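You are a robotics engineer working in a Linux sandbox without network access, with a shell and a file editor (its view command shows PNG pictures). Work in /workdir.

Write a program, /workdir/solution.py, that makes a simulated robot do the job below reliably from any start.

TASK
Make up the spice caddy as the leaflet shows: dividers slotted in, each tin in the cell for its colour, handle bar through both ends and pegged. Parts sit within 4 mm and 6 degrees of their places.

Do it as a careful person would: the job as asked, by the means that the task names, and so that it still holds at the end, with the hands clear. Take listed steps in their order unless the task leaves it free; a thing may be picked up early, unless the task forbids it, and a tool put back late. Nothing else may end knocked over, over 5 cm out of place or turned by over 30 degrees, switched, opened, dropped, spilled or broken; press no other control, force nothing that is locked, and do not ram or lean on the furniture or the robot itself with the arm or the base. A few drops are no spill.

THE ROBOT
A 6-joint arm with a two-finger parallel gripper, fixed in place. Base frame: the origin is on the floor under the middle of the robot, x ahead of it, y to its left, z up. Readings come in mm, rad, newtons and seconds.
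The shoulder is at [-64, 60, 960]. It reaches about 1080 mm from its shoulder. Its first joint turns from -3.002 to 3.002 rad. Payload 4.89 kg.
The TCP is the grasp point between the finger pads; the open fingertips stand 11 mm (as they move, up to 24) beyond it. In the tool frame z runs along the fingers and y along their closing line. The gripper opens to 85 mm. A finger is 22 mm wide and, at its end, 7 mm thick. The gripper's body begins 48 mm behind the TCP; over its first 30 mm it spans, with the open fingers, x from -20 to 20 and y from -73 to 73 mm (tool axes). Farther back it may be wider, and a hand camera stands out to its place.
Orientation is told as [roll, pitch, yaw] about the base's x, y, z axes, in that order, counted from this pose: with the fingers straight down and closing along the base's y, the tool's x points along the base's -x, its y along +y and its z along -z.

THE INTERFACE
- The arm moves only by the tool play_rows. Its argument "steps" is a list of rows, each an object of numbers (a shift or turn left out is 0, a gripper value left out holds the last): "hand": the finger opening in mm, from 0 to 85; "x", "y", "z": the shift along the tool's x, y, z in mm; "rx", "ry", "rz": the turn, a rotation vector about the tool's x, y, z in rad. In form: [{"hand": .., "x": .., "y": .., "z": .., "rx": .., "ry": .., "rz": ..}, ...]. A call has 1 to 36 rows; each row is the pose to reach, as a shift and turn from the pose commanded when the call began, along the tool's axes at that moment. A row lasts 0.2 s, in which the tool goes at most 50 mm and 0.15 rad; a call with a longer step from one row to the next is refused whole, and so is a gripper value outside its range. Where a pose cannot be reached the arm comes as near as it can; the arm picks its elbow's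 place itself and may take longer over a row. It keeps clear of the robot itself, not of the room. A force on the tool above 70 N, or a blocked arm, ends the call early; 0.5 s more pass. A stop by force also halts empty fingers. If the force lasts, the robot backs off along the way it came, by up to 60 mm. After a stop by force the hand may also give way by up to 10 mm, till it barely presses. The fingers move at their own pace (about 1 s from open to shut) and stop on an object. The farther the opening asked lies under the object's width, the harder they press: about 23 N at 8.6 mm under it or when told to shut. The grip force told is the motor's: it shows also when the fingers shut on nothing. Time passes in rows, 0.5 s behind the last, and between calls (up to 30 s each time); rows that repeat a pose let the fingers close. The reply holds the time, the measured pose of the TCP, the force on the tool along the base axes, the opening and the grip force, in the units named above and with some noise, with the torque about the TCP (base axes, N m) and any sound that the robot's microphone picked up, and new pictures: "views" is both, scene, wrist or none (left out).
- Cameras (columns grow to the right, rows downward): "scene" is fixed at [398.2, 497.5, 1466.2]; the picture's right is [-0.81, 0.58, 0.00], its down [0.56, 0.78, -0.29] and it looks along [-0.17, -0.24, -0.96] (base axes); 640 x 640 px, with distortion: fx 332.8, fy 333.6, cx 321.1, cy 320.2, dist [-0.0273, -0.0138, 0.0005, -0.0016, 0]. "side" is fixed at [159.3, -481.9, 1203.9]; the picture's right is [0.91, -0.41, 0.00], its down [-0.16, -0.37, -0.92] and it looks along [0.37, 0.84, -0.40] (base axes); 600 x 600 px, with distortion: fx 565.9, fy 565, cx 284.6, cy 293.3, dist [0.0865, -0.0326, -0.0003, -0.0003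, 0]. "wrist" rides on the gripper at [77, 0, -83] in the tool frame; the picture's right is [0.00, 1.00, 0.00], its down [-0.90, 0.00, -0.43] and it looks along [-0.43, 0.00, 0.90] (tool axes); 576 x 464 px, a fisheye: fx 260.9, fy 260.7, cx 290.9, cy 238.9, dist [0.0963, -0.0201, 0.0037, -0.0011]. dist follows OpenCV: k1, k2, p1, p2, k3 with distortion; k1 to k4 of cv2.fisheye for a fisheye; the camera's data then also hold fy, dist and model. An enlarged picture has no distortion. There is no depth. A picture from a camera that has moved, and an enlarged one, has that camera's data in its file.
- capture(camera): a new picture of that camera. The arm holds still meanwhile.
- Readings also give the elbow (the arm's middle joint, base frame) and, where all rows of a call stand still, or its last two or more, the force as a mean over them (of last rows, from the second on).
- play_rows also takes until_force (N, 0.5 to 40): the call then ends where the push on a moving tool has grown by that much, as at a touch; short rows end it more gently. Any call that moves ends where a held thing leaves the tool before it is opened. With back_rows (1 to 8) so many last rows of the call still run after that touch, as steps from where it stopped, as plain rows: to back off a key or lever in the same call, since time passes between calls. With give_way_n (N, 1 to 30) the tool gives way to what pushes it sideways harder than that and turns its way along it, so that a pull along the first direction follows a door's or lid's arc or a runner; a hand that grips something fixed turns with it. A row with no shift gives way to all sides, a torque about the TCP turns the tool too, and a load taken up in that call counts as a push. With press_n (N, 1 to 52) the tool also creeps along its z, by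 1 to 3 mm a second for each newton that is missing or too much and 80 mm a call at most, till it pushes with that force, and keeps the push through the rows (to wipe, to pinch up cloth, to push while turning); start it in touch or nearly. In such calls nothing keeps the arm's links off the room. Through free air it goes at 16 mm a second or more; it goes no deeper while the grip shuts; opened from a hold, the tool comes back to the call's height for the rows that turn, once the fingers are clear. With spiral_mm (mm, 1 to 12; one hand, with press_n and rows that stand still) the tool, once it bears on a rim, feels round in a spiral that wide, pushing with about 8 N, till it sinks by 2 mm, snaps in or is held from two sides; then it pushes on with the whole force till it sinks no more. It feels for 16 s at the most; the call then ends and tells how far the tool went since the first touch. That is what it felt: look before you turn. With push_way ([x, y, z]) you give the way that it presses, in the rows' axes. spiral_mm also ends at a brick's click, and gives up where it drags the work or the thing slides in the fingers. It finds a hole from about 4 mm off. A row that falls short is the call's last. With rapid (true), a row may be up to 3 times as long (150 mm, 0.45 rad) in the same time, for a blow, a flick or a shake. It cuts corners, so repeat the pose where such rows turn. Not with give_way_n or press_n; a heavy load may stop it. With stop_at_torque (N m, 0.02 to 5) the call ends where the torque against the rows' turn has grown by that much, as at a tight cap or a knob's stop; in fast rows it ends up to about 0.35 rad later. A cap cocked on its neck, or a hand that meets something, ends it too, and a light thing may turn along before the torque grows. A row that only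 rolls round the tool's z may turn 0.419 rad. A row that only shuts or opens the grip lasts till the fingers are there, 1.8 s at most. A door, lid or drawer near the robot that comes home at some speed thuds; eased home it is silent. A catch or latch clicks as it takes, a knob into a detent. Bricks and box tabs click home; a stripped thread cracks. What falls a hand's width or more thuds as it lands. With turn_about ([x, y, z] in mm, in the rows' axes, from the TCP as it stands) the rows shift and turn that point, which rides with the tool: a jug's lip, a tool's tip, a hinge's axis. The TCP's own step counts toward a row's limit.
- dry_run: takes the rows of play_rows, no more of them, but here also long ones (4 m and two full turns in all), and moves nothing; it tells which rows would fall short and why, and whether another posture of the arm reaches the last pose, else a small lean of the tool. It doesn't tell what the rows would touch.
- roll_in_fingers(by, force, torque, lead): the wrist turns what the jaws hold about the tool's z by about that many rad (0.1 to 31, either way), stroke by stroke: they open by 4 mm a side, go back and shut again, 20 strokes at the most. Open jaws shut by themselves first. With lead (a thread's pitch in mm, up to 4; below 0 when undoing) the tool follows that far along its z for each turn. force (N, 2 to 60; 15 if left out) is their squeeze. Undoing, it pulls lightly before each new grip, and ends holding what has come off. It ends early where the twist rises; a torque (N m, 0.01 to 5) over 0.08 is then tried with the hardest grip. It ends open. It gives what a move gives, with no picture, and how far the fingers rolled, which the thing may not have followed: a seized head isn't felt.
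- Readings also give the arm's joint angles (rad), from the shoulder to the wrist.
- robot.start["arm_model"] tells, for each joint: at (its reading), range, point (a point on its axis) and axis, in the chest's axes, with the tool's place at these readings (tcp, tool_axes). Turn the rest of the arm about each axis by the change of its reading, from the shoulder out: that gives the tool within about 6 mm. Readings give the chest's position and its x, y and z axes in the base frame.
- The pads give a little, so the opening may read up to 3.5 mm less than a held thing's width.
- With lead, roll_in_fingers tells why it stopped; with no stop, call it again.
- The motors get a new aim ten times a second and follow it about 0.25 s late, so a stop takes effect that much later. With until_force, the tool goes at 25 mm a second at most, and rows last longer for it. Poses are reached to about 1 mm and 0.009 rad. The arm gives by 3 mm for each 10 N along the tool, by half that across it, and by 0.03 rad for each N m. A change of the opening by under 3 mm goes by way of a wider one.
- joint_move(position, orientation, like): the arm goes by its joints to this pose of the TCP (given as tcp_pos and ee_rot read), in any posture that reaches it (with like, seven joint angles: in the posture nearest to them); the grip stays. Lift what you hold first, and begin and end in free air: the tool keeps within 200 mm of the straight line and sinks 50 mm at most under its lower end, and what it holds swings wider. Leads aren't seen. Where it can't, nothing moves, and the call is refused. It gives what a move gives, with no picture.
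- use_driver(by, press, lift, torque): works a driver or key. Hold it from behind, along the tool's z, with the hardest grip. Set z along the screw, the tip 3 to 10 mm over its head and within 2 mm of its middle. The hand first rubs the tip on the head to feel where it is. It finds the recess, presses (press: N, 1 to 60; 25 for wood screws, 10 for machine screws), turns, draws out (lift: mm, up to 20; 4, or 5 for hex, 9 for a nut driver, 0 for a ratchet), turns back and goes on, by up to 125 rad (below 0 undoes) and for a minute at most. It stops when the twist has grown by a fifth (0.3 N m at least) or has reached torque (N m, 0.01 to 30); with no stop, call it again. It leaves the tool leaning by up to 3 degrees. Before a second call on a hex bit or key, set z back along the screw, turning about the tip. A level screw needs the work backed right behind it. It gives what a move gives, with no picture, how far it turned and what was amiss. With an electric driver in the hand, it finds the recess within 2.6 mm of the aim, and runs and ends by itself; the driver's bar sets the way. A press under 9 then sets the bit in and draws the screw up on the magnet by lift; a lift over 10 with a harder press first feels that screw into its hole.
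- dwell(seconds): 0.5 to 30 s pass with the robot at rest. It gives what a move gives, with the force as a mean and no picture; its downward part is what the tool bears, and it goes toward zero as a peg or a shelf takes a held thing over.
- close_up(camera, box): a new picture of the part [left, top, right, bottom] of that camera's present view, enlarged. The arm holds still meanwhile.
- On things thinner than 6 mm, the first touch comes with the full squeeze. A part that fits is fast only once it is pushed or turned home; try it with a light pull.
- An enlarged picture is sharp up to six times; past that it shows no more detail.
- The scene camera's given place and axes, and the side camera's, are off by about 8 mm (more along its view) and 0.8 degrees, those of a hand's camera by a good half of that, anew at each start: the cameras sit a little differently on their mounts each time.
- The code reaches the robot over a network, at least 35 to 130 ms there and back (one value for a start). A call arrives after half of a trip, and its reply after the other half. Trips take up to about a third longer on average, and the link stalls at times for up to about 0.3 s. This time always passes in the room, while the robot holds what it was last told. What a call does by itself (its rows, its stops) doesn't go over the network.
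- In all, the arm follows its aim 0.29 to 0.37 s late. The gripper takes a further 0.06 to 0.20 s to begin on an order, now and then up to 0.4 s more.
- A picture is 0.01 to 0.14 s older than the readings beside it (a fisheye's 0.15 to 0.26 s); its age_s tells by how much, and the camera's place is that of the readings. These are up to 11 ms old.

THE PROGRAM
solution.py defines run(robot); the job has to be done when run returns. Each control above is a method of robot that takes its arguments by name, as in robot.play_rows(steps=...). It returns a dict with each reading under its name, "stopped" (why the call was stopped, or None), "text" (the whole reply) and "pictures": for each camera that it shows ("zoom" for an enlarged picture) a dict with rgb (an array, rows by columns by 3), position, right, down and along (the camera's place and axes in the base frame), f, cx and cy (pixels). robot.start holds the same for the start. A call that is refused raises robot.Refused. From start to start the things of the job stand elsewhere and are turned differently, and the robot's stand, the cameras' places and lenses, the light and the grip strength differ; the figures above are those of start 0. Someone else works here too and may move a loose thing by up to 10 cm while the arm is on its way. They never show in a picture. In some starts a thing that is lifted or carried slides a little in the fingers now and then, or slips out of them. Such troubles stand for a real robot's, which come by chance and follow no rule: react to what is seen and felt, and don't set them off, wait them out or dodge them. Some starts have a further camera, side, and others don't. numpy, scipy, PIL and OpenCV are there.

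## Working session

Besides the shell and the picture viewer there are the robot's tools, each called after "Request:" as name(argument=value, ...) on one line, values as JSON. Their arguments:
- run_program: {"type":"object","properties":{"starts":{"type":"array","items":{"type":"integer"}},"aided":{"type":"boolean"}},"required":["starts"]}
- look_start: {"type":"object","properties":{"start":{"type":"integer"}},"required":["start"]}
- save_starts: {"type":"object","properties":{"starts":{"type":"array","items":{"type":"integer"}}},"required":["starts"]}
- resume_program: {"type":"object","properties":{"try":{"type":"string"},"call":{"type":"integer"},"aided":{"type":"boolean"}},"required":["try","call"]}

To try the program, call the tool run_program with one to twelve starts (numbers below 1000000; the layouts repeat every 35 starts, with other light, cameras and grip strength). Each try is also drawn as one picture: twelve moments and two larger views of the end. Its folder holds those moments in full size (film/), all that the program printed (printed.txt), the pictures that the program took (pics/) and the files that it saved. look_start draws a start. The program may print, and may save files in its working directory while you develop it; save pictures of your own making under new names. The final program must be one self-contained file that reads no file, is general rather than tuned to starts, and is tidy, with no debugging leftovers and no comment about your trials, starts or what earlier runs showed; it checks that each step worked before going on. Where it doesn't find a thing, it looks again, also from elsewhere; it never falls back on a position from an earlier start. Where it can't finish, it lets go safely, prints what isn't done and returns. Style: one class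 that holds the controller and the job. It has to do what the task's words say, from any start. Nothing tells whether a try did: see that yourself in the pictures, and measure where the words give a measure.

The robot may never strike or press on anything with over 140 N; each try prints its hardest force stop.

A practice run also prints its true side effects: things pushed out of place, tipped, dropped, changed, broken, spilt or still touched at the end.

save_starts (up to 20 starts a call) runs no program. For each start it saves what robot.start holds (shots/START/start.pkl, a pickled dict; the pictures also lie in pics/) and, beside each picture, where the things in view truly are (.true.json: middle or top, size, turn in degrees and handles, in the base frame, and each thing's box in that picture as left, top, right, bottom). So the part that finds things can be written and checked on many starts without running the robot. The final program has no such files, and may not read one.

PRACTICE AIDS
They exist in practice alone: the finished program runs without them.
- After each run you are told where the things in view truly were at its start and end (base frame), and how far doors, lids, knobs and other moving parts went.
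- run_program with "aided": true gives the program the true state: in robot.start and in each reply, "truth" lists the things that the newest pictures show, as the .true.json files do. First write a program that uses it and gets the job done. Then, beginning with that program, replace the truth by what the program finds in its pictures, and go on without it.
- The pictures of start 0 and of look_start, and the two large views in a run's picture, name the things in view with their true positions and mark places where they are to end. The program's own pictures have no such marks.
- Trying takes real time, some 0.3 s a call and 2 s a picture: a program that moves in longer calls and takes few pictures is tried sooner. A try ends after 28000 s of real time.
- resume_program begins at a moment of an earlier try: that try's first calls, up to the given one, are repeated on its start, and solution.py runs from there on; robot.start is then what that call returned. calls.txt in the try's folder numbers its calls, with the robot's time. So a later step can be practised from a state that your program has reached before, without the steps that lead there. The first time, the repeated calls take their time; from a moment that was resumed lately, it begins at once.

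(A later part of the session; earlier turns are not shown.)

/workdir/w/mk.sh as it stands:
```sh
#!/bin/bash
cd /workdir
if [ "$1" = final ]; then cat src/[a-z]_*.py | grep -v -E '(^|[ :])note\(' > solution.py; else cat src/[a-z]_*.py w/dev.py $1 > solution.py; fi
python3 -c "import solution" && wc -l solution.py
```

```bash
cd /workdir; cat src/m_arm.py src/n_track.py
```

```text
class Trouble(Exception):
    """A step did not go as it should."""


class Impasse(Trouble):
    """A step cannot be done, and trying again would not help."""


class CaddyMaker:
    """Controls the robot and does the job."""

    def __init__(self, robot):
        self.robot = robot
        self.lens = make_view(robot.start['pictures']['wrist'])
        self.base = pose(np.add(robot.start['chest position'], robot.start['arm_model']['point'][0]))
        self.work = pose()          # the work frame in the base frame
        self.mount = pose()         # the wrist camera's true pose in its told one
        self.trim = pose()          # the tool's pose by the camera's readings, in the one by its own
        self.cast = np.ones(3)      # the colour that grey has in the wrist pictures
        self.bench = []
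        self.caddy = None           # the caddy's pose
        self.caddy_lost = False
        self.parts = kit()
        self.misses = []            # the tool poses of grasps that failed
        self.held = None
        self.in_hand = pose()       # the held part's pose in the tool frame
        self.sag = Z                # the way in which it would slide there
        self.bite = 0.0             # the opening with which it was taken
        self.reply = robot.start
        self.aim = self.reading     # the commanded pose, in the base frame

    # ------------------------------------------------------------ readings and reach

    @property
    def reading(self):
        return pose(self.reply['tcp_pos'], Rotation.from_euler('xyz', self.reply['ee_rot']).as_matrix() @ TOOL_DOWN)

    @property
    def tool(self):
        return inverse(self.work) @ self.reading @ self.trim

    @property
    def joints(self):
        return np.delete(self.reply['joint angles'], 2)

    @property
    def opening(self):
        return float(np.clip(self.reply['gripper_width'], 0, 85))

    @property
    def force(self):
        return self.work[:3, :3].T @ self.reply['force']

    def solve(self, tool):
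        return arm_joints(inverse(self.base) @ self.work @ tool)

    def tool_at(self, joints):
        return inverse(self.work) @ self.base @ arm_links(joints)[0]

    def homeward(self, point):
        return unit((apply(inverse(self.work), self.base[:3, 3]) - point) * [1, 1, 0])

    def obstacles(self, *but):
        others = [part for part in self.parts if part.pose is not None and all(part is not p for p in (self.held, *but))]
        caddy = [] if self.caddy is None else moved(CADDY, self.caddy)
        return self.bench + caddy + [body for part in others for body in part_solids(part)]

    def room(self, joints, solids, opening, load=None):
        """The least distance of arm, hand and load from the solids."""
        origin = inverse(self.work) @ self.base
        tool, spines = arm_links(joints)
        skin = hand_skin(round(opening)) if load is None else np.vstack([hand_skin(round(opening)), load])
        return min(clearance(apply(origin @ tool, skin), solids),
                   *(clearance(apply(origin, spine), solids, radius + 30) - radius
                     for spine, radius in zip(spines, LINK_RADII)))

    # ------------------------------------------------------------ moving

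    def play(self, poses, hand=None, **options):
        """Moves through the poses, one per row; tells whether the move ran to its end."""
        corners = [self.aim] + [self.work @ target @ inverse(self.trim) for target in poses]
        path = [step for a, b in zip(corners, corners[1:]) for step in line(a, b, 48, 0.14)]
        for first in range(0, len(path), 36):
            targets = path[first:first + 36]
            steps = [inverse(self.aim) @ target for target in targets]
            rows = [dict(zip(('x', 'y', 'z', 'rx', 'ry', 'rz'), map(float, [*step[:3, 3], *rotvec(step[:3, :3])])))
                    for step in steps]
            if hand is not None:
                rows = [dict(row, hand=float(hand)) for row in rows]
            self.reply = self.robot.play_rows(steps=rows, **options)
            stop = str(self.reply['stopped'] or '')
            if not stop:
                at_rest = np.linalg.norm(self.force) < 2.5 and gap(targets[-1], self.reading)[0] < 3
                self.aim = blend(targets[-1], self.reading, 0.2 * at_rest)
            elif "row's line" in stop:
                passed = [step for a, b in zip([self.aim, *targets], targets) for step in line(a, b, 0.2, 0.002)]
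                self.aim = min(passed, key=lambda step: np.hypot(*np.multiply(gap(step, self.reading), (1, 60))))
            else:
                self.aim = self.reading
            if self.held and (self.opening < self.bite - 3.3 or 'left the tool' in stop):
                part = self.held
                self.let_go(self.bite + 8)
                raise self.lose(part, 'it slipped out of the fingers')
            if stop:
                return False
        return True

    def grip(self, opening):
        self.reply = self.robot.play_rows(steps=[{'hand': float(np.clip(opening, 0, 85))}] * 2)
        if self.reply['stopped']:
            self.aim = self.reading

    def feel(self, targets, force):
        """Moves straight from pose to pose unless something pushes back; tells whether it arrived."""
        corners = [inverse(self.work) @ self.aim @ self.trim, *targets]
        return self.play([step for a, b in zip(corners, targets) for step in line(a, b, 7, 0.04)], until_force=force)

    def raised(self, tool, height):
        """Joint angles for the pose at that height, drawn toward the robot as far as its reach demands."""
        for pull in range(0, 500, 20):
            joints = self.solve(shifted(tool, max(height - tool[2, 3], 0) * Z + pull * self.homeward(tool[:3, 3])))
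            if joints is not None:
                return joints
        return None

    def rows_through(self, corners):
        """Joint angles, one set per row, for a smooth move that rounds the given corners."""
        path = np.array(corners)
        for _ in range(4):
            cuts = np.stack([0.75 * path[:-1] + 0.25 * path[1:], 0.25 * path[:-1] + 0.75 * path[1:]], 1)
            path = np.vstack([path[0], cuts.reshape(-1, 6), path[-1]])
        poses = [arm_links(joints)[0] for joints in path]
        pace = (30 if self.held else 42, 0.12)
        rows = np.cumsum([0] + [max(np.divide(gap(a, b), pace)) + 1e-6 for a, b in zip(poses, poses[1:])])
        ramp = np.arange(int(rows[-1]) + 4) + 0.5
        speeds = np.minimum(np.minimum(ramp, ramp[::-1]) / 3, 1)
        stations = np.cumsum(speeds) / speeds.sum() * rows[-1]
        return np.column_stack([np.interp(stations, rows, column) for column in path.T])

    def detours(self, start, goal):
        """Ever bolder lists of joint angles to pass on the way, each with how fast the way should gain room."""
        ends, chance = [self.tool_at(start), self.tool_at(goal)], np.random.default_rng(0)
        top = max(end[2, 3] for end in ends)
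        for caution in (0.12, 0.03, 0.0):
            yield [], caution
            for rise, repeats in itertools.product((30, 60, 100, 160, 240), (1, 2)):
                vias = [self.raised(end, min(top + rise, max(top, 400))) for end in ends for _ in range(repeats)]
                if all(via is not None for via in vias):
                    yield vias, caution
            for boldness in np.linspace(0.08, 0.3, 120):
                vias = [start, goal] + boldness * chance.normal([0, -1.2, 0, 0, 0, 0], 0.4, (2, 6))
                yield np.clip(vias, JOINT_LOW, JOINT_HIGH).repeat(2, 0), caution

    def travel(self, target, hand=None):
        """Moves to a pose by a way that keeps clear of everything known."""
        start, goal = self.joints, self.solve(target)
        if goal is None:
            raise Trouble('a pose is out of reach')
        solids, opening = self.obstacles(), max(self.opening, hand or 0)
        load = apply(self.in_hand, self.held.shape.skin) if self.held else None
        ends = [(self.tool_at(joints), self.room(joints, solids, opening, load)) for joints in (start, goal)]

        def clear(joints, caution):
            tool = self.tool_at(joints)
            needed = min(22, *(room - 2 + caution * gap(tool, end)[0] for end, room in ends))
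            return self.room(joints, solids, opening, load) >= needed

        for vias, caution in self.detours(start, goal):
            rows = self.rows_through([start, *vias, goal])
            if all(clear(joints, caution) for joints in np.vstack([rows, (rows[1:] + rows[:-1]) / 2])):
                if not self.play([self.tool_at(joints) for joints in rows] + [target] * 2, hand):
                    raise Trouble(f"a move was stopped: {self.reply['stopped']}")
                return
        raise Trouble('no clear way was found')

    # ------------------------------------------------------------ looking

    def picture(self, points=None):
        """A wrist picture; given points, a close-up that takes them in."""
        if points is None:
            picture = self.robot.capture(camera='wrist')['pictures']['wrist']
        else:
            size = np.array(self.lens.rgb.shape[1::-1])
            pixels = np.clip(project(self.lens, points, self.tool @ CAMERA @ self.mount), 0, size)
            half = np.clip(np.ptp(pixels, axis=0).max() / 2, 48, 180)
            middle = np.clip((pixels.min(0) + pixels.max(0)) / 2, half, size - half)
            box = [int(value) for value in (*(middle - half), *(middle + half))]
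            picture = self.robot.close_up(camera='wrist', box=box)['pictures']['zoom']
        view = make_view(picture)
        view.pose, view.cast = inverse(self.work) @ view.told @ self.mount, self.cast
        self.trim = inverse(self.reading) @ view.told @ inverse(CAMERA)
        mask_hand(view, self.opening, self.mount, 2.5)
        return view

    def look(self, target, radius, earlier=(), distance=250, rather=Z):
        """Takes a close-up of a place, from a direction unlike those of the earlier views."""
        solids = self.obstacles()
        blinds = [body for body in solids if clearance(target[None], [body]) > 12]
        spots = target + np.array([0.5 * min(radius, 40) * heading(a) for a in around(6)])
        load = apply(self.in_hand, self.held.shape.skin) if self.held else None
        options = []
        for tilt, bearing in [(0, 0), *itertools.product((0.25, 0.5, 0.75, 1.0), around(12))]:
            lean = turn(heading(bearing), tilt)
            eye = target + distance * lean[:, 2]
            cost = 4 * np.linalg.norm(lean[:, 2] - rather) ** 2 + 6 * hidden(spots, eye, blinds).mean()
            cost += sum(3 * np.exp(-(np.linalg.norm(unit(view.pose[:3, 3] - target) - lean[:, 2]) / 0.4) ** 2)
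                        for view in earlier)
            for yaw in around(8):
                rotation = lean @ turn(Z, yaw) @ turn(Y, CAMERA_PITCH - 0.25) @ TOOL_DOWN
                joints = self.solve(pose(eye - rotation @ CAMERA_PLACE, rotation))
                if joints is not None and joints[2] > 0.3:
                    options.append((cost + 0.3 * abs(joints - self.joints).max() + 0.1 * abs(joints[5]), joints))
        for _, joints in sorted(options, key=lambda option: option[0]):
            if self.room(joints, solids, self.opening, load) >= 25 and self.tool_at(joints)[2, 3] > 125:
                self.travel(self.tool_at(joints))
                return self.picture(target + radius * np.vstack([np.eye(3), -np.eye(3)]) @ self.tool[:3, :3].T)
        raise Trouble('a place cannot be looked at')

    def look_round(self, spot):
        """Close-ups that show a stretch of the table from three sides."""
        views = []
        for _ in range(3):
            views.append(self.look(np.array([*spot, 30.0]), 175, views, SEARCH_DISTANCE))
        return views

    def find_caddy(self):
        """Sets the work frame from a wrist picture taken high over the table."""
        guess = find_mat(make_view(self.robot.start['pictures']['scene']))
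        bearing = np.arctan2(*(guess[1::-1, 3] - self.base[1::-1, 3]))
        self.play(line(self.tool, shifted(self.tool, (MAT_HEIGHT + 400 - self.tool[2, 3]) * Z), 40))
        for angle in (bearing, bearing + 0.2, 0.0, 0.5, -0.5):
            place = self.base[:3, 3] * [1, 1, 0] + 520 * heading(angle) + (MAT_HEIGHT + 460) * Z
            self.travel(pose(place, turn(Z, angle / 2) @ turn(Y, -0.15) @ TOOL_DOWN), 85)
            view = self.picture()
            work, _, fit = calibrate([view], find_mat(view), (12, 8, 5, 3))
            if fit > 0.4:
                self.work, self.bench, self.caddy = work, bench_solids(), pose()
                return view
        raise Trouble('the caddy was not found')

    # ------------------------------------------------------------ keeping track of things

    def take_stock(self, views, area, least_fit, askew=None):
        """Gives the parts whose places are unknown those that the pictures show. The kind `askew` may lie anyhow."""
        for kind in ('tin', 'bar', 'long divider', 'short divider', 'peg'):
            wanted = [part for part in self.parts if part.kind == kind and part.pose is None]
            if not wanted:
                continue
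            shape, colours, solids = SHAPES[kind], {part.colour for part in wanted}, self.obstacles()
            hunches = [(guesses(views, shape, resting, area), 0.03) for resting in shape.rests]
            if kind == askew:
                hunches.append((free_guesses(views, shape, colours, area, solids[len(self.bench):]), 0.1))
            seen = [sighting for sighting in sightings(views, shape, colours, hunches, solids, 10 + len(wanted))
                    if sighting.fit > least_fit]
            costs = [[10 * colour_error(sighting.rgb, part.colour) ** 2 - 2 * sighting.fit
                      + (gap(sighting.pose, part.seat)[0] / 3000) ** 2 for sighting in seen] for part in wanted]
            for row, column in zip(*linear_sum_assignment(costs)):
                wanted[row].pose = face_up(seen[column].pose) if kind == 'bar' else seen[column].pose
                note('found', wanted[row].name, seen[column].pose[:3, 3], seen[column].pose[:3, 2], round(seen[column].fit, 2), round(colour_error(seen[column].rgb, wanted[row].colour), 2), len(seen))

    def get_bearings(self):
        """Finds the caddy, calibrates the wrist camera and finds the parts."""
        overview = self.find_caddy()
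        views = [view for spot in SURVEY for view in self.look_round(spot)]
        self.work, self.mount, fit = calibrate([overview, *views], self.work, (14, 10, 7, 5, 3, 2, 1.5, 1, 1))
        note('calib', six(self.work), six(self.mount), round(fit, 2))
        if fit < 0.5:
            raise Trouble('the wrist camera could not be calibrated')
        self.bench += find_leaflet([overview, *views])
        mat = plane_grid(np.add(MAT, (10, -10, 10, -10)), 25, 0.0).reshape(-1, 3)
        grey = colour_seen(views, np.hstack([mat, np.tile(Z, (len(mat), 1))]), pose(), self.obstacles())
        self.cast[:] = grey / grey.mean()
        self.take_stock(views, np.array([-290, 300, -560, 560]), 0.55)

    def review(self, views):
        """Checks the caddy and the loose parts against pictures; parts that are not borne out count as lost."""
        self.track_caddy(views)
        for part in filter(self.loose, self.parts):
            points, solids = apply(part.pose, part.shape.skin), self.obstacles(part)
            seen = [view for view in views if in_sight(view, points, solids).mean() > 0.6]
            if len(seen) > 1 and not self.measure(part, seen, FREELY):
                self.lose(part, 'it has moved')

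    def search(self, part):
        """Looks for a part round where it was last, and then ever farther from there."""
        first = [] if part.last is None else [part.last[:2]]
        spots = sorted(SURVEY + OUTSKIRTS, key=lambda spot: sum(np.linalg.norm(spot - place) for place in first))
        visits = []
        for spot in first + spots:
            visits.append((self.look_round(spot), np.repeat(spot, 2) + np.array([-170, 170, -170, 170])))
            self.review(visits[-1][0])
            self.take_stock(*visits[-1], 0.68, part.kind)
            if part.pose is not None:
                return
        for visit in visits:
            self.take_stock(*visit, 0.55, part.kind)
            if part.pose is not None:
                return
        raise Impasse('it was not found')

    def lose(self, part, why):
        note('lose', part.name, why)
        part.last, part.pose, part.done = part.pose[:3, 3], None, False
        return Trouble(why)

    def track_caddy(self, views, starts=()):
        """Follows the caddy, which stands loose on the mat, and all that is in it."""
        solids = self.obstacles() + (moved(self.held.shape.bodies, self.tool @ self.in_hand) if self.held else [])
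        if sum(in_sight(view, apply(self.caddy, CADDY_OUTLINE[:, :3]), solids).sum() for view in views) < 80:
            return

        def fitted(start, reaches, drift):
            blinds = solids if start is self.caddy else moved(CADDY, start)
            return fit_shape(views, lambda eye: CADDY_OUTLINE, shifted(start, -start[2, 3] * Z), reaches + (4, 2.5, 1.5, 1),
                             [drift, drift, 0.4, 0, 0, drift / 200], blinds)

        place, fit = fitted(self.caddy, (), 2)
        for start, reaches in itertools.product((self.caddy, *starts), ((8, 6), (20, 14, 10, 6))):
            other, other_fit = fitted(start, reaches, 10)
            if other_fit > fit + 0.1:
                place, fit = other, other_fit
        note('caddy', six(place), round(fit, 2))
        self.caddy_lost = fit < 0.45
        if not self.caddy_lost:
            for part in self.parts:
                if part.done:
                    part.pose = place @ inverse(self.caddy) @ part.pose
            self.caddy = place

    def search_caddy(self):
        """Finds the caddy again after it has been shifted."""
        views = self.look_round(self.caddy[:2, 3])
        rims = CADDY_OUTLINE[(CADDY_OUTLINE[:, 2] == RIM_Z) & (CADDY_OUTLINE[:, 5] == 0)]
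        matches = [(score.max(), pose(grid.reshape(-1, 3)[score.argmax()], turn(Z, yaw)))
                   for yaw, grid, score in match_edges(views, rims, (-280, 280, -400, 400), 3, np.arange(-25, 26) / 40)]
        self.track_caddy(views, [place for _, place in sorted(matches, key=lambda match: -match[0])[:3]])
        if self.caddy_lost:
            raise Trouble('the caddy was not found again')

    def close_up(self, part):
        """A close-up of a part and a little of what is round it."""
        return self.picture(apply(part.pose, part.shape.skin + 12 * np.sign(part.shape.skin)))

    def measure(self, part, views, spread, *alternatives):
        """Corrects a part's pose from pictures; tells whether they show it near there, or near an alternative."""
        reaches, solids = part.shape.detail * np.array([2, 1.4, 1, 0.6, 0.4, 0.3]), self.obstacles(part)
        fits = [(*fit_shape(views, part.shape.outline, start, reaches[first:], spread, solids), start is part.pose)
                for start in (part.pose, *alternatives) for first in (0, 3)]
        place, fit, _ = max(fits, key=lambda result: result[1] + 0.06 * result[2])
        note('measure', part.name, place[:3, 3] - part.pose[:3, 3], six(place @ inverse(part.pose))[3:], round(fit, 2), len(views))
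        if fit > 0.45:
            part.pose = place
        return fit > 0.45

    def find_holes(self, bar):
        """Sees which faces of the bar have the peg holes, and rolls its pose to match."""
        views = [self.look(apply(bar.pose, side * PEG_HOLE * X), 50) for side in (1, -1)]
        top = face_up(bar.pose)
        patch, contrast = np.array([3.3 * heading(a) + 8 * Z for a in around(12)]), 0
        for view, side in zip(views, (1, -1)):
            hole, wood = (sample(view.lab, project(view, apply(top, patch + side * x * X))) for x in (PEG_HOLE, PEG_HOLE - 13))
            contrast += np.linalg.norm(hole - np.median(wood, 0), axis=1).mean() / np.linalg.norm(np.median(wood, 0)) / 2
        note('holes', round(contrast, 2))
        bar.pose = top if contrast > 0.15 else top @ pose(rotation=turn(X, np.pi / 2))

    def check_hold(self):
        """Sees how the held part sits in the fingers, where it may have slid or turned."""
        part = self.held
        part.pose = self.tool @ self.in_hand
        view = self.close_up(part)
        tool, solids = self.tool, self.obstacles()

        def fitted(start, reaches, play):
            place, _ = fit_shape([view], part.shape.outline, start, reaches + (1.5, 1, 0.7),
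                                 [play, 0.5, play, 0.002, play / 80, 0.004], solids, tool @ pose(12 * Z))
            return place, closeness(view, part.shape.outline, place, solids)

        least, margin = (6, 0.1) if 'divider' in part.kind else (2, 0.05)
        place, score = fitted(tool @ self.in_hand, (), 0.3)
        slid = max((fitted(tool @ pose(slide * self.sag) @ self.in_hand, (), 0.3) for slide in range(least, 21, 2)),
                   key=lambda result: result[1])
        note('in hand', part.name, round(score, 2), 'slid', six(inverse(tool) @ slid[0] @ inverse(self.in_hand))[[0, 2]], round(slid[1], 2), self.opening)
        if slid[1] > score + margin:
            place, score = slid
        loose = max((fitted(place, (3, 2), 2), fitted(place, (10, 7, 5, 3, 2), 5)), key=lambda result: result[1])
        note('   loose', six(inverse(tool) @ loose[0] @ inverse(self.in_hand)), round(loose[1], 2), 'TAKEN' * int(loose[1] > score + 2 * margin), 'SLID' * (place is slid[0]))
        if loose[1] > score + 2 * margin:
            place, score = loose
        if score > 0.35:
            self.in_hand = inverse(tool) @ place
```

```bash
cd /workdir; cat src/p_plan.py src/q_job.py
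```

```text
    # ------------------------------------------------------------ where parts can go

    def seat_of(self, part):
        """Where a part belongs; a peg goes by the bar's hole."""
        seat = self.caddy @ part.seat
        if part.kind != 'peg':
            return seat
        holes = apply(self.bar.pose, [(-PEG_HOLE, 0, 0), (PEG_HOLE, 0, 0)])
        return pose([*min(holes, key=lambda hole: np.linalg.norm(hole - seat[:3, 3]))[:2], seat[2, 3]], seat[:3, :3])

    def ways_in(self, part):
        """The goals that bring a part into its seat, or the bar through the first hole."""
        seat = self.seat_of(part)
        if part.kind == 'short divider':    # one end dips into its slot first and finds the slot's back
            stages = ((0, 80, 0.12), (-2, 53, 0.12), (-2, 39.4, 0.12), (1, 39, 0.12), (1.3, 30, 0), (0, 26, 0), (0, 0, 0))
            return [goal([seat @ pose((side * x, 0, rise - 18), turn(Y, side * dip)) @ pose(18 * Z)
                          for x, rise, dip in stages], 22, [1.2 * Y]) for side in (1, -1)]
        if part.kind == 'long divider':     # it comes down aslant, clear of the end boards
            return [goal([seat @ pose(rise * Z, turn(Z, side * yaw))
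                          for yaw, rise in ((0.35, 110), (0.35, 45), (0, 45), (0, 0))], 13, [1.2 * X, 1.2 * Y])
                    for side in (1, -1)]
        if part.kind == 'bar':
            return [goal([seat @ pose(side * back * X) for back in (385, 358, 153)], 25, [3 * Z, 2 * Y]) for side in (1, -1)]
        if part.kind == 'tin':
            return [goal(from_above(seat, (110, 90, 45, 0)), 22, [3 * X, 3 * Y])]
        return [goal(from_above(seat, (60, 33, drop)), 12 - drop / 2, [2.5 * Y, 2.5 * X], rest=seat) for drop in (0, 10)]

    def open_places(self, part, rotation, height, swings):
        """Poses in which a part can rest on a few open spots of the mat, swung by given angles from facing the robot."""
        solids = [body for body in self.obstacles(part) if body.high[2] > 5]
        spots, chosen = [], []
        for spot in plane_grid(np.add(MAT, (40, -39, 40, -39)), 20, 0.0).reshape(-1, 3):
            joints = self.solve(pose(spot + 90 * Z, TOOL_DOWN))
            if joints is not None and 0.9 < joints[2] < 2.4 and clearance(spot[None] + 6 * Z, solids, 50) > 40:
                spots.append((clearance(spot[None] + 80 * Z, solids, 90) - np.linalg.norm(spot) / 20, spot))
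        for _, spot in sorted(spots, key=lambda option: -option[0]):
            if all(np.linalg.norm(spot - other) > 90 for other in chosen):
                chosen.append(spot)
        places = [pose(spot + height * Z, turn(Z, swing + np.arctan2(*self.homeward(spot)[1::-1])) @ rotation)
                  for spot in chosen[:4] for swing in swings]
        return [place for place in places if clearance(apply(place, part.shape.skin), solids) > 12]

    def stopovers(self, part):
        """The goals where a part can be put down for a new grip, those nearest to being done first."""
        if part.kind == 'tin':
            lying = self.open_places(part, LYING, 21.7, (0, 0.6, -0.6, 1.2, -1.2, 1.8, -1.8))
            return ([goal(from_above(place), 18, rank=1) for place in self.open_places(part, np.eye(3), 40, [0])]
                    + [goal(from_above(place), 18, rank=2) for place in lying])
        if part.kind == 'peg':
            return [goal(from_above(place), 18, rank=2) for place in self.open_places(part, LYING, 7, (0, 1, -1))]
        if part.kind == 'bar':              # set down on an edge across the end boards, it topples onto its next face
            stand, ridge = pose((*BAR_STAND, 18), turn(Z, np.pi / 2)), shifted(self.seat_of(part), 29.8 * Z)
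            return [goal(from_above(stand), 18, rank=1)] + [
                goal(from_above(ridge @ pose((0, -4.3 * side, 2.7), turn(X, 0.45 * side))), 18, rank=2, rest=ridge, slack=30)
                for side in (1, -1)]
        stands, length = [pose((*LONG_STAND, 18), turn(Z, np.pi / 2))], LONG[0]
        if part.kind == 'short divider':
            stands, length = [pose((*stand, 18)) for stand in SHORT_STANDS], SHORT[0]
        sidesteps, things = [1.6 * Y, 3.2 * Y, 4.8 * Y], self.obstacles(part)[len(self.bench):]
        goals = [goal(from_above(stand), 7, sidesteps, 1) for stand in stands]
        goals += [goal(from_above(clip @ pose(length / 2 * Z, turn(Y, side * np.pi / 2))), 7, sidesteps, 2)
                  for clip in CLIPS for side in (1, -1)]
        goals += [goal(from_above(place), 18, rank=3) for side in (1, -1)
                  for place in self.open_places(part, turn(X, side * np.pi / 2), 2.5, (0, 0.8, -0.8, np.pi / 2))]
        return [stop for stop in goals if clearance(apply(stop.rest, part.shape.skin), things) > 10]

    # ------------------------------------------------------------ choosing grasps

    def effort(self, stages, solids, limit):
        """How awkward a series of tool poses, each with its opening, is; infinite where it exceeds the limit."""
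        total = 0.0
        for tool, opening in stages:
            joints = self.solve(tool) if tool[2, 2] < -0.25 else None
            if joints is None:
                return np.inf
            posture = 10 * max(0, 0.5 - joints[2]) + 0.05 * joints[5] ** 2 + 2 * (1 + tool[2, 2])
            room = self.room(joints, solids, opening) if posture < limit else 0
            total = max(total, posture + max(0, 10 - room) ** 2 / 8)
            if room < 1.5 or total >= limit:
                return np.inf
        return total

    def best_pick(self, part, way, solids, limit):
        """The least awkward grasp that holds a part in a given way."""
        best = Record(cost=limit, tool=None)
        for angle, (play, extra) in itertools.product(part.shape.turns, ((16, 0), (8, 2.5))):
            tool, opening = part.pose @ pose(rotation=turn(Z, angle)) @ way.tool, min(85, way.width + play)
            stages = [(tool, way.width), *((tool @ pose(-back * Z), opening) for back in (0, 25, HOVER)),
                      (shifted(tool, 40 * Z), way.width)]
            extra += 5 * sum(np.linalg.norm((miss - tool)[:3, 3]) < 20 and abs(miss[:3, 1] @ tool[:3, 1]) > 0.99
                             for miss in self.misses)
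            cost = extra + self.effort(stages, solids, best.cost - extra)
            if cost < best.cost:
                best = Record(cost=cost, tool=tool, opening=opening, width=way.width, angle=angle, way=way)
        return best

    def best_put(self, part, way, target, solids, limit):
        """The least awkward of a part's turns in which to bring it, held in a given way, along a goal's route."""
        best = Record(cost=limit, route=None)
        for angle in part.shape.turns:
            route = [place @ pose(rotation=turn(Z, angle)) for place in target.route]
            tools = [place @ way.tool for place in route[::-1]]
            stages = [(tools[0] @ pose(-back * Z), min(85, way.width + target.slack)) for back in (0, 25, HOVER)]
            carried = ((tool, way.width) for a, b in zip(tools, tools[1:]) for tool in line(a, b, 25, 0.2))
            cost = self.effort(itertools.chain(stages, carried), solids, best.cost)
            if cost < best.cost:
                best = Record(cost=cost, route=route, rest=target.rest @ pose(rotation=turn(Z, angle)))
        return best

    def plan(self, part, goals, limit=AWKWARD):
        """The next move on the best way to a part's seat, or None. A way costs as much as its worst move, and a
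        little more for each stopover."""
        solids, picks, best = self.obstacles(part), {}, None
        for target in goals:
            if best and target.rank and limit < (8 if part.kind == 'tin' else 22) + 5 * best.goal.rank:
                break
            toll = 3 * (target.rank > 0) + gap(target.route[-1], target.rest)[0] / 2
            for way in sorted(part.shape.holds if target.rank < 2 else part.shape.side_holds, key=lambda way: way.cost):
                grip_cost = way.cost / 2 if target.rank else way.cost
                allowed = limit - toll - grip_cost
                if allowed <= 0 or (target.cost or 0) >= limit - toll:
                    break
                if id(way) not in picks:
                    picks[id(way)] = self.best_pick(part, way, solids, limit - way.cost / 2)
                pick = picks[id(way)]
                put = pick.cost < allowed and self.best_put(part, way, target, solids, allowed - pick.cost)
                if not put or put.route is None:
                    continue
                if target.cost is None:
                    with supposing(part, target.rest):
                        onward = self.plan(part, [other for other in goals if other.rank < target.rank])
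                    target.cost = onward.cost if onward else np.inf
                cost = max(grip_cost + pick.cost + put.cost, target.cost) + toll
                if cost < limit:
                    best, limit = Record(cost=cost, pick=pick, goal=Record(**{**vars(target), **vars(put)})), cost - 0.1
        return best

    def plan_for(self, part):
        """Plans for a part, which trades places with an identical one if that is easier to take."""
        best = self.plan(part, self.ways_in(part) + self.stopovers(part))
        for twin in filter(self.loose, self.parts):
            if (twin.kind, twin.colour) == (part.kind, part.colour) and twin is not part:
                part.pose, twin.pose = twin.pose, part.pose
                easier = self.plan(part, self.ways_in(part), best.cost - 1 if best else AWKWARD)
                if not easier:
                    part.pose, twin.pose = twin.pose, part.pose
                best = easier or best
        return best

    # ------------------------------------------------------------ handling parts

    def let_go(self, opening):
        """Opens the fingers and draws the hand back along itself."""
        if self.held:
            self.held.pose, self.held = self.tool @ self.in_hand, None
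        self.grip(opening)
        path = list(itertools.takewhile(lambda tool: self.solve(tool) is not None,
                                        line(self.tool, self.tool @ pose(-HOVER * Z), 12)))
        self.play(path + path[-1:] * 2)

    def grasp(self, part, pick):
        """Takes hold of a part after a last look at it; tells False if that look calls for a new plan."""
        def miss(why):
            self.misses.append(tool)
            self.let_go(pick.opening)
            return self.lose(part, why)

        self.travel(pick.tool @ pose(-HOVER * Z), pick.opening)
        planned = part.pose
        found_again = part.last is not None and np.linalg.norm(part.last - planned[:3, 3]) < 5
        if not self.measure(part, [self.close_up(part)], LEVEL) and not found_again:
            raise self.lose(part, 'it is no longer where it was')
        tool = part.pose @ inverse(planned) @ pick.tool
        if gap(tool, pick.tool)[0] > 3 or gap(tool, pick.tool)[1] > 0.04:
            return False
        part.last = None
        arrived = self.feel([tool @ pose(-40 * Z), tool], 4)
        if gap(self.tool, tool)[0] > (4 if arrived else 2):
            raise miss('the fingers met something on their way to it')
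        self.grip(pick.width - 12)
        note('grasp', part.name, six(inverse(tool) @ self.tool), self.opening, self.force)
        if not -min(4.5, pick.width / 2) < self.opening - pick.width < 2.5:
            if 'divider' in part.kind:      # one that lay aslant rears up between the pads, and is left on its edge
                self.grip(0)
            raise miss('the fingers did not close on it as planned')
        self.held, self.bite, self.sag = part, self.opening, -self.tool[2, :3]
        self.in_hand = pose((inverse(self.tool) @ tool)[:3, 3] * [1, 0, 1]) @ inverse(pick.way.tool)
        return True

    def guide(self, route, force, beyond=0.0):
        """Feels the held part along a route, and on by `beyond`; tells by how much it stopped short of the end."""
        direction = unit(route[-1][:3, 3] - route[-2][:3, 3])
        tools = [place @ inverse(self.in_hand) for place in (*route[:-1], shifted(route[-1], beyond * direction))]
        short = np.inf
        for _ in range(3):
            arrived = self.feel(tools, force)
            note('guide', six(inverse(route[-1]) @ self.tool @ self.in_hand), self.force, arrived)
            before, short = short, (tools[-1] - self.tool)[:3, 3] @ direction - beyond
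            if arrived or short < 1.5 or short > before - 1.5:
                break
            tools = [tool for tool in tools if (tool - self.tool)[:3, 3] @ direction > -1]
        return short

    def back_out(self, route):
        """Takes the held part back to the beginning of the route on which it was held up."""
        direction, place = unit(route[-1][:3, 3] - route[-2][:3, 3]), self.tool @ self.in_hand
        behind = route[:1] + [step for step in route[1:] if (place - step)[:3, 3] @ direction > 1]
        self.feel([step @ inverse(self.in_hand) for step in behind[::-1]], 15)

    def put(self, part, target):
        """Brings the held part to a goal, lets it go and sees how it rests; tells False if its seat won't take it."""
        def route(offset):
            self.check_hold()
            change = pose()
            if not target.rank:
                self.track_caddy([self.picture()])
                change = self.seat_of(part) @ inverse(planned)
            return [change @ shifted(place, target.rest[:3, :3] @ offset * (place is not target.route[-1]))
                    for place in target.route]

        planned = None if target.rank else self.seat_of(part)
        force, beyond = 12 if 'divider' in part.kind and not target.rank else 6, 3 * (part.kind != 'bar' or target.rank > 0)
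        self.travel(target.route[0] @ inverse(self.in_hand))
        for offset in target.offsets:
            way = route(offset)
            if self.caddy_lost and not target.rank:
                return False
            self.guide(way[:2], 4)
            way = route(offset)
            short = self.guide(way[1:], force, beyond)
            if short < target.near or (target.rank and offset is target.offsets[-1]):
                self.let_go(self.bite + target.slack)
                self.inspect(part, way[-1] @ inverse(target.route[-1]) @ target.rest, short < 2)
                return True
            self.back_out(way)
        return False

    def inspect(self, part, expected, felt_right):
        """Finds out how a part has come to rest: by one look where all went well, else by three."""
        released, part.pose = part.pose, expected
        views = [self.close_up(part)]
        if felt_right and gap(released, expected)[0] < 3 and self.measure(part, views, (2, 2, 0.5, 0.01, 0.01, 0.02)):
            if gap(part.pose, expected)[0] < 2 and gap(part.pose, expected)[1] < 0.04:
                return
        for _ in range(2):
            views.append(self.look(expected[:3, 3], max(abs(part.shape.skin).max() + 20, 90), views))
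        self.track_caddy(views[1:])
        part.pose = expected
        if not self.measure(part, views, FREELY, released):
            raise self.lose(part, 'it is not where it was put')

    def carry_out(self, part, plan):
        """Picks a part up and brings it to the plan's goal or, failing that, back to where it was."""
        note('plan', part.name, round(plan.cost, 1), 'hold', six(plan.pick.way.tool @ pose(rotation=TOOL_DOWN)), plan.pick.opening, 'to', plan.goal.rank, plan.goal.rest[:3, 3])
        if not self.grasp(part, plan.pick):
            return
        origin = self.tool @ self.in_hand
        try:
            self.play(line(self.tool, shifted(self.tool, 40 * Z), 8))
            if not self.put(part, plan.goal):
                raise Trouble('it did not go in')
        finally:
            if self.held:
                self.put(part, goal(from_above(origin, (65, 42, 0)), 7, [2.5 * Y, 5 * Y], 1))

    def draw_through(self, bar):
        """Takes the threaded bar near its leading end and draws it through the second hole to its seat."""
        seat = self.seat_of(bar)
        if seat[:3, 0] @ bar.pose[:3, 0] < 0:
            seat = seat @ pose(rotation=turn(Z, np.pi))
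        behind = (inverse(seat) @ bar.pose)[0, 3]
        route = [seat @ pose(behind * X), seat]
        solids, options = self.obstacles(bar), []
        for x, tilt, angle in itertools.product((120, 90, 60), (0, -0.3, 0.3), around(2)):
            way = hold((120 - x) / 15 + 5 * abs(tilt), (-np.sign(behind) * np.cos(angle) * x, 0, 0), 5.5, 16, tilt)
            tools = [place @ pose(rotation=turn(Z, angle)) @ way.tool for place in (bar.pose, seat)]
            stages = [(tool @ pose(-back * Z), 30) for tool in tools for back in (0, HOVER)]
            options.append(Record(cost=way.cost + self.effort(stages, solids, AWKWARD), tool=tools[0], opening=30,
                                  width=16, angle=angle, way=way))
        pick = min(options, key=lambda option: option.cost)
        note('draw', behind, pick.cost)
        if np.isinf(pick.cost):
            raise Impasse('it cannot be reached')
        if self.grasp(bar, pick):
            short = self.guide([place @ pose(rotation=turn(Z, pick.angle)) for place in route], 8)
            self.let_go(30)
            self.inspect(bar, bar.pose, short < 2)

    def make_room(self, part):
        """Moves a loose neighbour that keeps the hand from a part."""
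        others = [other for other in filter(self.loose, self.parts) if other is not part]
        for other in sorted(others, key=lambda other: clearance(apply(part.pose, part.shape.skin), part_solids(other), 300))[:3]:
            with supposing(other, None):
                plan = self.plan(part, self.ways_in(part) + self.stopovers(part))
            aside = [Record(**{**vars(stop), 'cost': 0}) for stop in self.stopovers(other)
                     if gap(stop.rest, part.pose)[0] > 130 and gap(stop.rest, other.pose)[0] > 30] if plan else []
            plan = self.plan(other, aside)
            if plan:
                return self.carry_out(other, plan)
        raise Impasse('no way to take it was found')

    # ------------------------------------------------------------ the job

    @property
    def bar(self):
        return next(part for part in self.parts if part.kind == 'bar')

    def loose(self, part):
        return part.pose is not None and not part.done

    def seated(self, part):
        error = inverse(self.caddy @ part.seat) @ part.pose
        if np.linalg.norm(error[:3, 3]) < 30: note('seated?', part.name, error[:3, 3], error[:2, 2] * 57)
        return (np.linalg.norm(error[:2, 3]) < (1.8 if part.kind == 'bar' else 3.2) and -3 < error[2, 3] < 2.5
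                and error[2, 2] > np.cos(0.08))

    def threaded(self, bar):
        """Whether the bar passes through one of the caddy's holes."""
        holes = apply(inverse(bar.pose) @ self.caddy, [(0, side * (END_IN + END_OUT) / 2, HOLE_Z) for side in (1, -1)])
        return (abs(holes) < BAR / 2).all(1).any()

    def advance(self, part):
        """Takes a part one move nearer to its seat."""
        if part.kind == 'bar':
            if self.threaded(part):
                return self.draw_through(part)
            self.find_holes(part)
        plan = self.plan_for(part)
        return self.carry_out(part, plan) if plan else self.make_room(part)

    def fit_in(self, part):
        """Works on a part until it is seen in its seat, or nothing more can be done."""
        for _ in range(14):
            try:
                if self.caddy_lost:
                    self.search_caddy()
                if part.pose is None:
                    self.search(part)
                if not self.seated(part):
                    self.advance(part)
                part.done = self.seated(part)
                if part.done:
                    return
            except Trouble as trouble:
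                note('TROUBLE', part.name, trouble)
                print(f'{part.name}: {trouble}')
                if isinstance(trouble, Impasse) or self.held:
                    return

    def make_up(self):
        """Does the leaflet's steps in turn. A part that is stuck gets a second turn after the others of its step."""
        self.get_bearings()
        for part in self.parts:
            if part.pose is None:
                with suppress(Impasse):
                    self.search(part)
        for kind, step in itertools.groupby(self.parts, key=lambda part: part.kind):
            step = list(step)
            for part in step * 2:
                if not part.done and not self.held:
                    self.fit_in(part)
            if not all(part.done for part in step):
                raise Impasse(f'a {kind} could not be fitted')

    def stand_back(self):
        """Sets down whatever is still held, and takes the hand away."""
        if self.held:
            self.feel([shifted(self.tool, -self.tool[2, 3] * Z)], 4)
            self.let_go(self.bite + 8)
        joints = self.raised(self.tool, 330)
        if joints is not None:
            self.travel(self.tool_at(joints))

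    def work_through(self):
        for task in (self.make_up, self.stand_back):
            try:
                task()
            except (Trouble, self.robot.Refused) as trouble:
                note('STOPPED', trouble)
                print(f'Stopped: {trouble}')
        missing = [part.name for part in self.parts if not part.done]
        print(f"Not in place: {', '.join(missing)}" if missing else 'The caddy is made up.')


def run(robot):
    CaddyMaker(robot).work_through()
```

```bash
cd /workdir; w/mk.sh; cat w/dev.py; cat w/sm.py; cat w/x3.py
```

```text
1753 solution.py

import pickle as _pk, time as _tm, traceback as _tb, copy as _cp, base64 as _b64, zlib as _zl
np.set_printoptions(precision=1,suppress=True,linewidth=200)
def six(t): return np.r_[t[:3,3],rotvec(t[:3,:3])*1000]
_LOG=[]; _F=[None]; _ST={}; _RESUME=None
def note(*a):
    print(f'[{len(_LOG)}]',*a,file=_F[0],flush=True)
def _strip(o): return dict(o,pictures={k:{a:b for a,b in c.items() if a!='rgb'} for k,c in (o.get('pictures') or {}).items()})
def _snap(j):
    d={k:v for k,v in vars(j).items() if k not in ('robot','parts','held','reply','lens','get_bearings')}
    d['parts']=[{k:v for k,v in vars(p).items() if k!='shape'} for p in j.parts]; d['reply']=_strip(j.reply)
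    d['lens']={k:v for k,v in vars(j.lens).items() if k not in ('rgb','lab','usable')}; d['lensshape']=j.lens.rgb.shape
    return _cp.deepcopy(d)
def _restore(d,robot):
    j=CaddyMaker.__new__(CaddyMaker); d=_cp.deepcopy(d); vars(j).update(d); j.robot=robot; j.held=None; vars(j).setdefault('misses',[])
    j.parts=[Record(**{**vars(k),**p}) for k,p in zip(kit(),d['parts'])]; j.lens=Record(rgb=np.zeros(d['lensshape']),**d['lens'])
    return j
_adv=CaddyMaker.advance
def _advance(self,part,*a,**k):
    _ST[len(_LOG)]=_snap(self); return _adv(self,part,*a,**k)
CaddyMaker.advance=_advance
class Logged:
    def __init__(s,robot): s.r=robot; s.start=robot.start; s.Refused=robot.Refused
    def __getattr__(s,name):
        def call(**kw):
            o=getattr(s.r,name)(**kw)
            _LOG.append((name,kw,_strip(o)))
            return o
        return call
_run=run
def run(robot):
    _F[0]=open('notes.txt','w'); t=_tm.time()
    try:
        if _RESUME:
            j=_restore(_pk.loads(_zl.decompress(_b64.b64decode(_RESUME))),Logged(robot)); j.reply=robot.start; j.aim=j.aim if gap(j.aim,j.reading)[0]<2 else j.reading; j.get_bearings=lambda:None; j.work_through()
        else: _run(Logged(robot))
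    except Exception: note(_tb.format_exc()[-600:]); print(_tb.format_exc().strip().split("\n")[-1])
    finally: _pk.dump(dict(start=robot.start,log=_LOG,states=_ST),open('log.pkl','wb'))
    print('calls',len(_LOG),'real',round(_tm.time()-t),'cpu',round(_tm.process_time()))
    print([l[-8:] for x in _LOG if 'text' in x[2] for l in x[2]['text'].split('\n') if 'hardest press' in l][-1:])
_se=CaddyMaker.search
def _search(self,part):
    _ST[len(_LOG)]=_snap(self); note('search',part.name,part.last); return _se(self,part)
CaddyMaker.search=_search
import sys,re,glob
for d in sorted(glob.glob(f'/workdir/runs/{sys.argv[1]}*')):
    L=open(d+'/notes.txt').read().split('\n'); last={}
    for l in L:
        m=re.match(r'\[\d+\] seated\? (.*?) \[(.*?)\] \[(.*?)\]',l)
        if m: last[m[1]]=(sum(float(x)**2 for x in m[2].split())**.5,sum(float(x)**2 for x in m[3].split())**.5)
    w=sorted(last.items(),key=lambda k:-k[1][0])[:2]
    print(d.split('/')[-1],len(last),'worst',[(k,round(v[0],1)) for k,v in w],'ang',round(max([v[1] for v in last.values()]+[0]),1))
    for l in L:
        if 'TROUBLE' in l: print('   ',l.replace('TROUBLE ','')[:70])
import builtins as _bi
_INJ=[None]; _RNG=[None]; _P={'tin':.35,'short divider':.6,'long divider':.6,'bar':.6,'peg':.6}; _CNT={}
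_gr=CaddyMaker.grasp
def _grasp(self,part,pick):
    if _RNG[0] is None: _RNG[0]=np.random.default_rng(int(abs(self.mount[0,3])*1e6))
    _INJ[0]=None; ok=_gr(self,part,pick)
    if ok and _RNG[0].random()<_P[part.kind] and _CNT.get(part.name,0)<1 and not (part.kind=='bar' and self.threaded(part)):
        _INJ[0]=[int(_RNG[0].integers(3,10)),self.bite]; _CNT[part.name]=1
    return ok
CaddyMaker.grasp=_grasp
def _play_rows(s,**kw):
    hit=False
    if _INJ[0] and 'until_force' not in kw:
        k,b=_INJ[0]; rows=kw['steps']
        if k<len(rows):
            kw=dict(steps=rows[:k]+[dict(r,hand=min(85,b+8)) for r in (rows+rows[-1:])[k:k+2]]); _INJ[0]=None; hit=True; note('INJECT',k)
        else: _INJ[0][0]-=len(rows)
    o=s.r.play_rows(**kw)
    if hit: o=dict(o,stopped='left the tool')
    _LOG.append(('play_rows',kw,_strip(o))); return o
Logged.play_rows=_play_rows
_fi=CaddyMaker.fit_in
def _fit_in(self,part):
    _fi(self,part)
    if not part.done: note('FAILED',part.name); _bi.print('FAILED',part.name); part.done=part.kind!='bar' and not self.held; part.pose=pose((0,3000,0)) if part.pose is None else part.pose
CaddyMaker.fit_in=_fit_in
def print(*a,**k):
    if 'file' in k or 'slipped' not in str(a[0]): _bi.print(*a,**k)
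```

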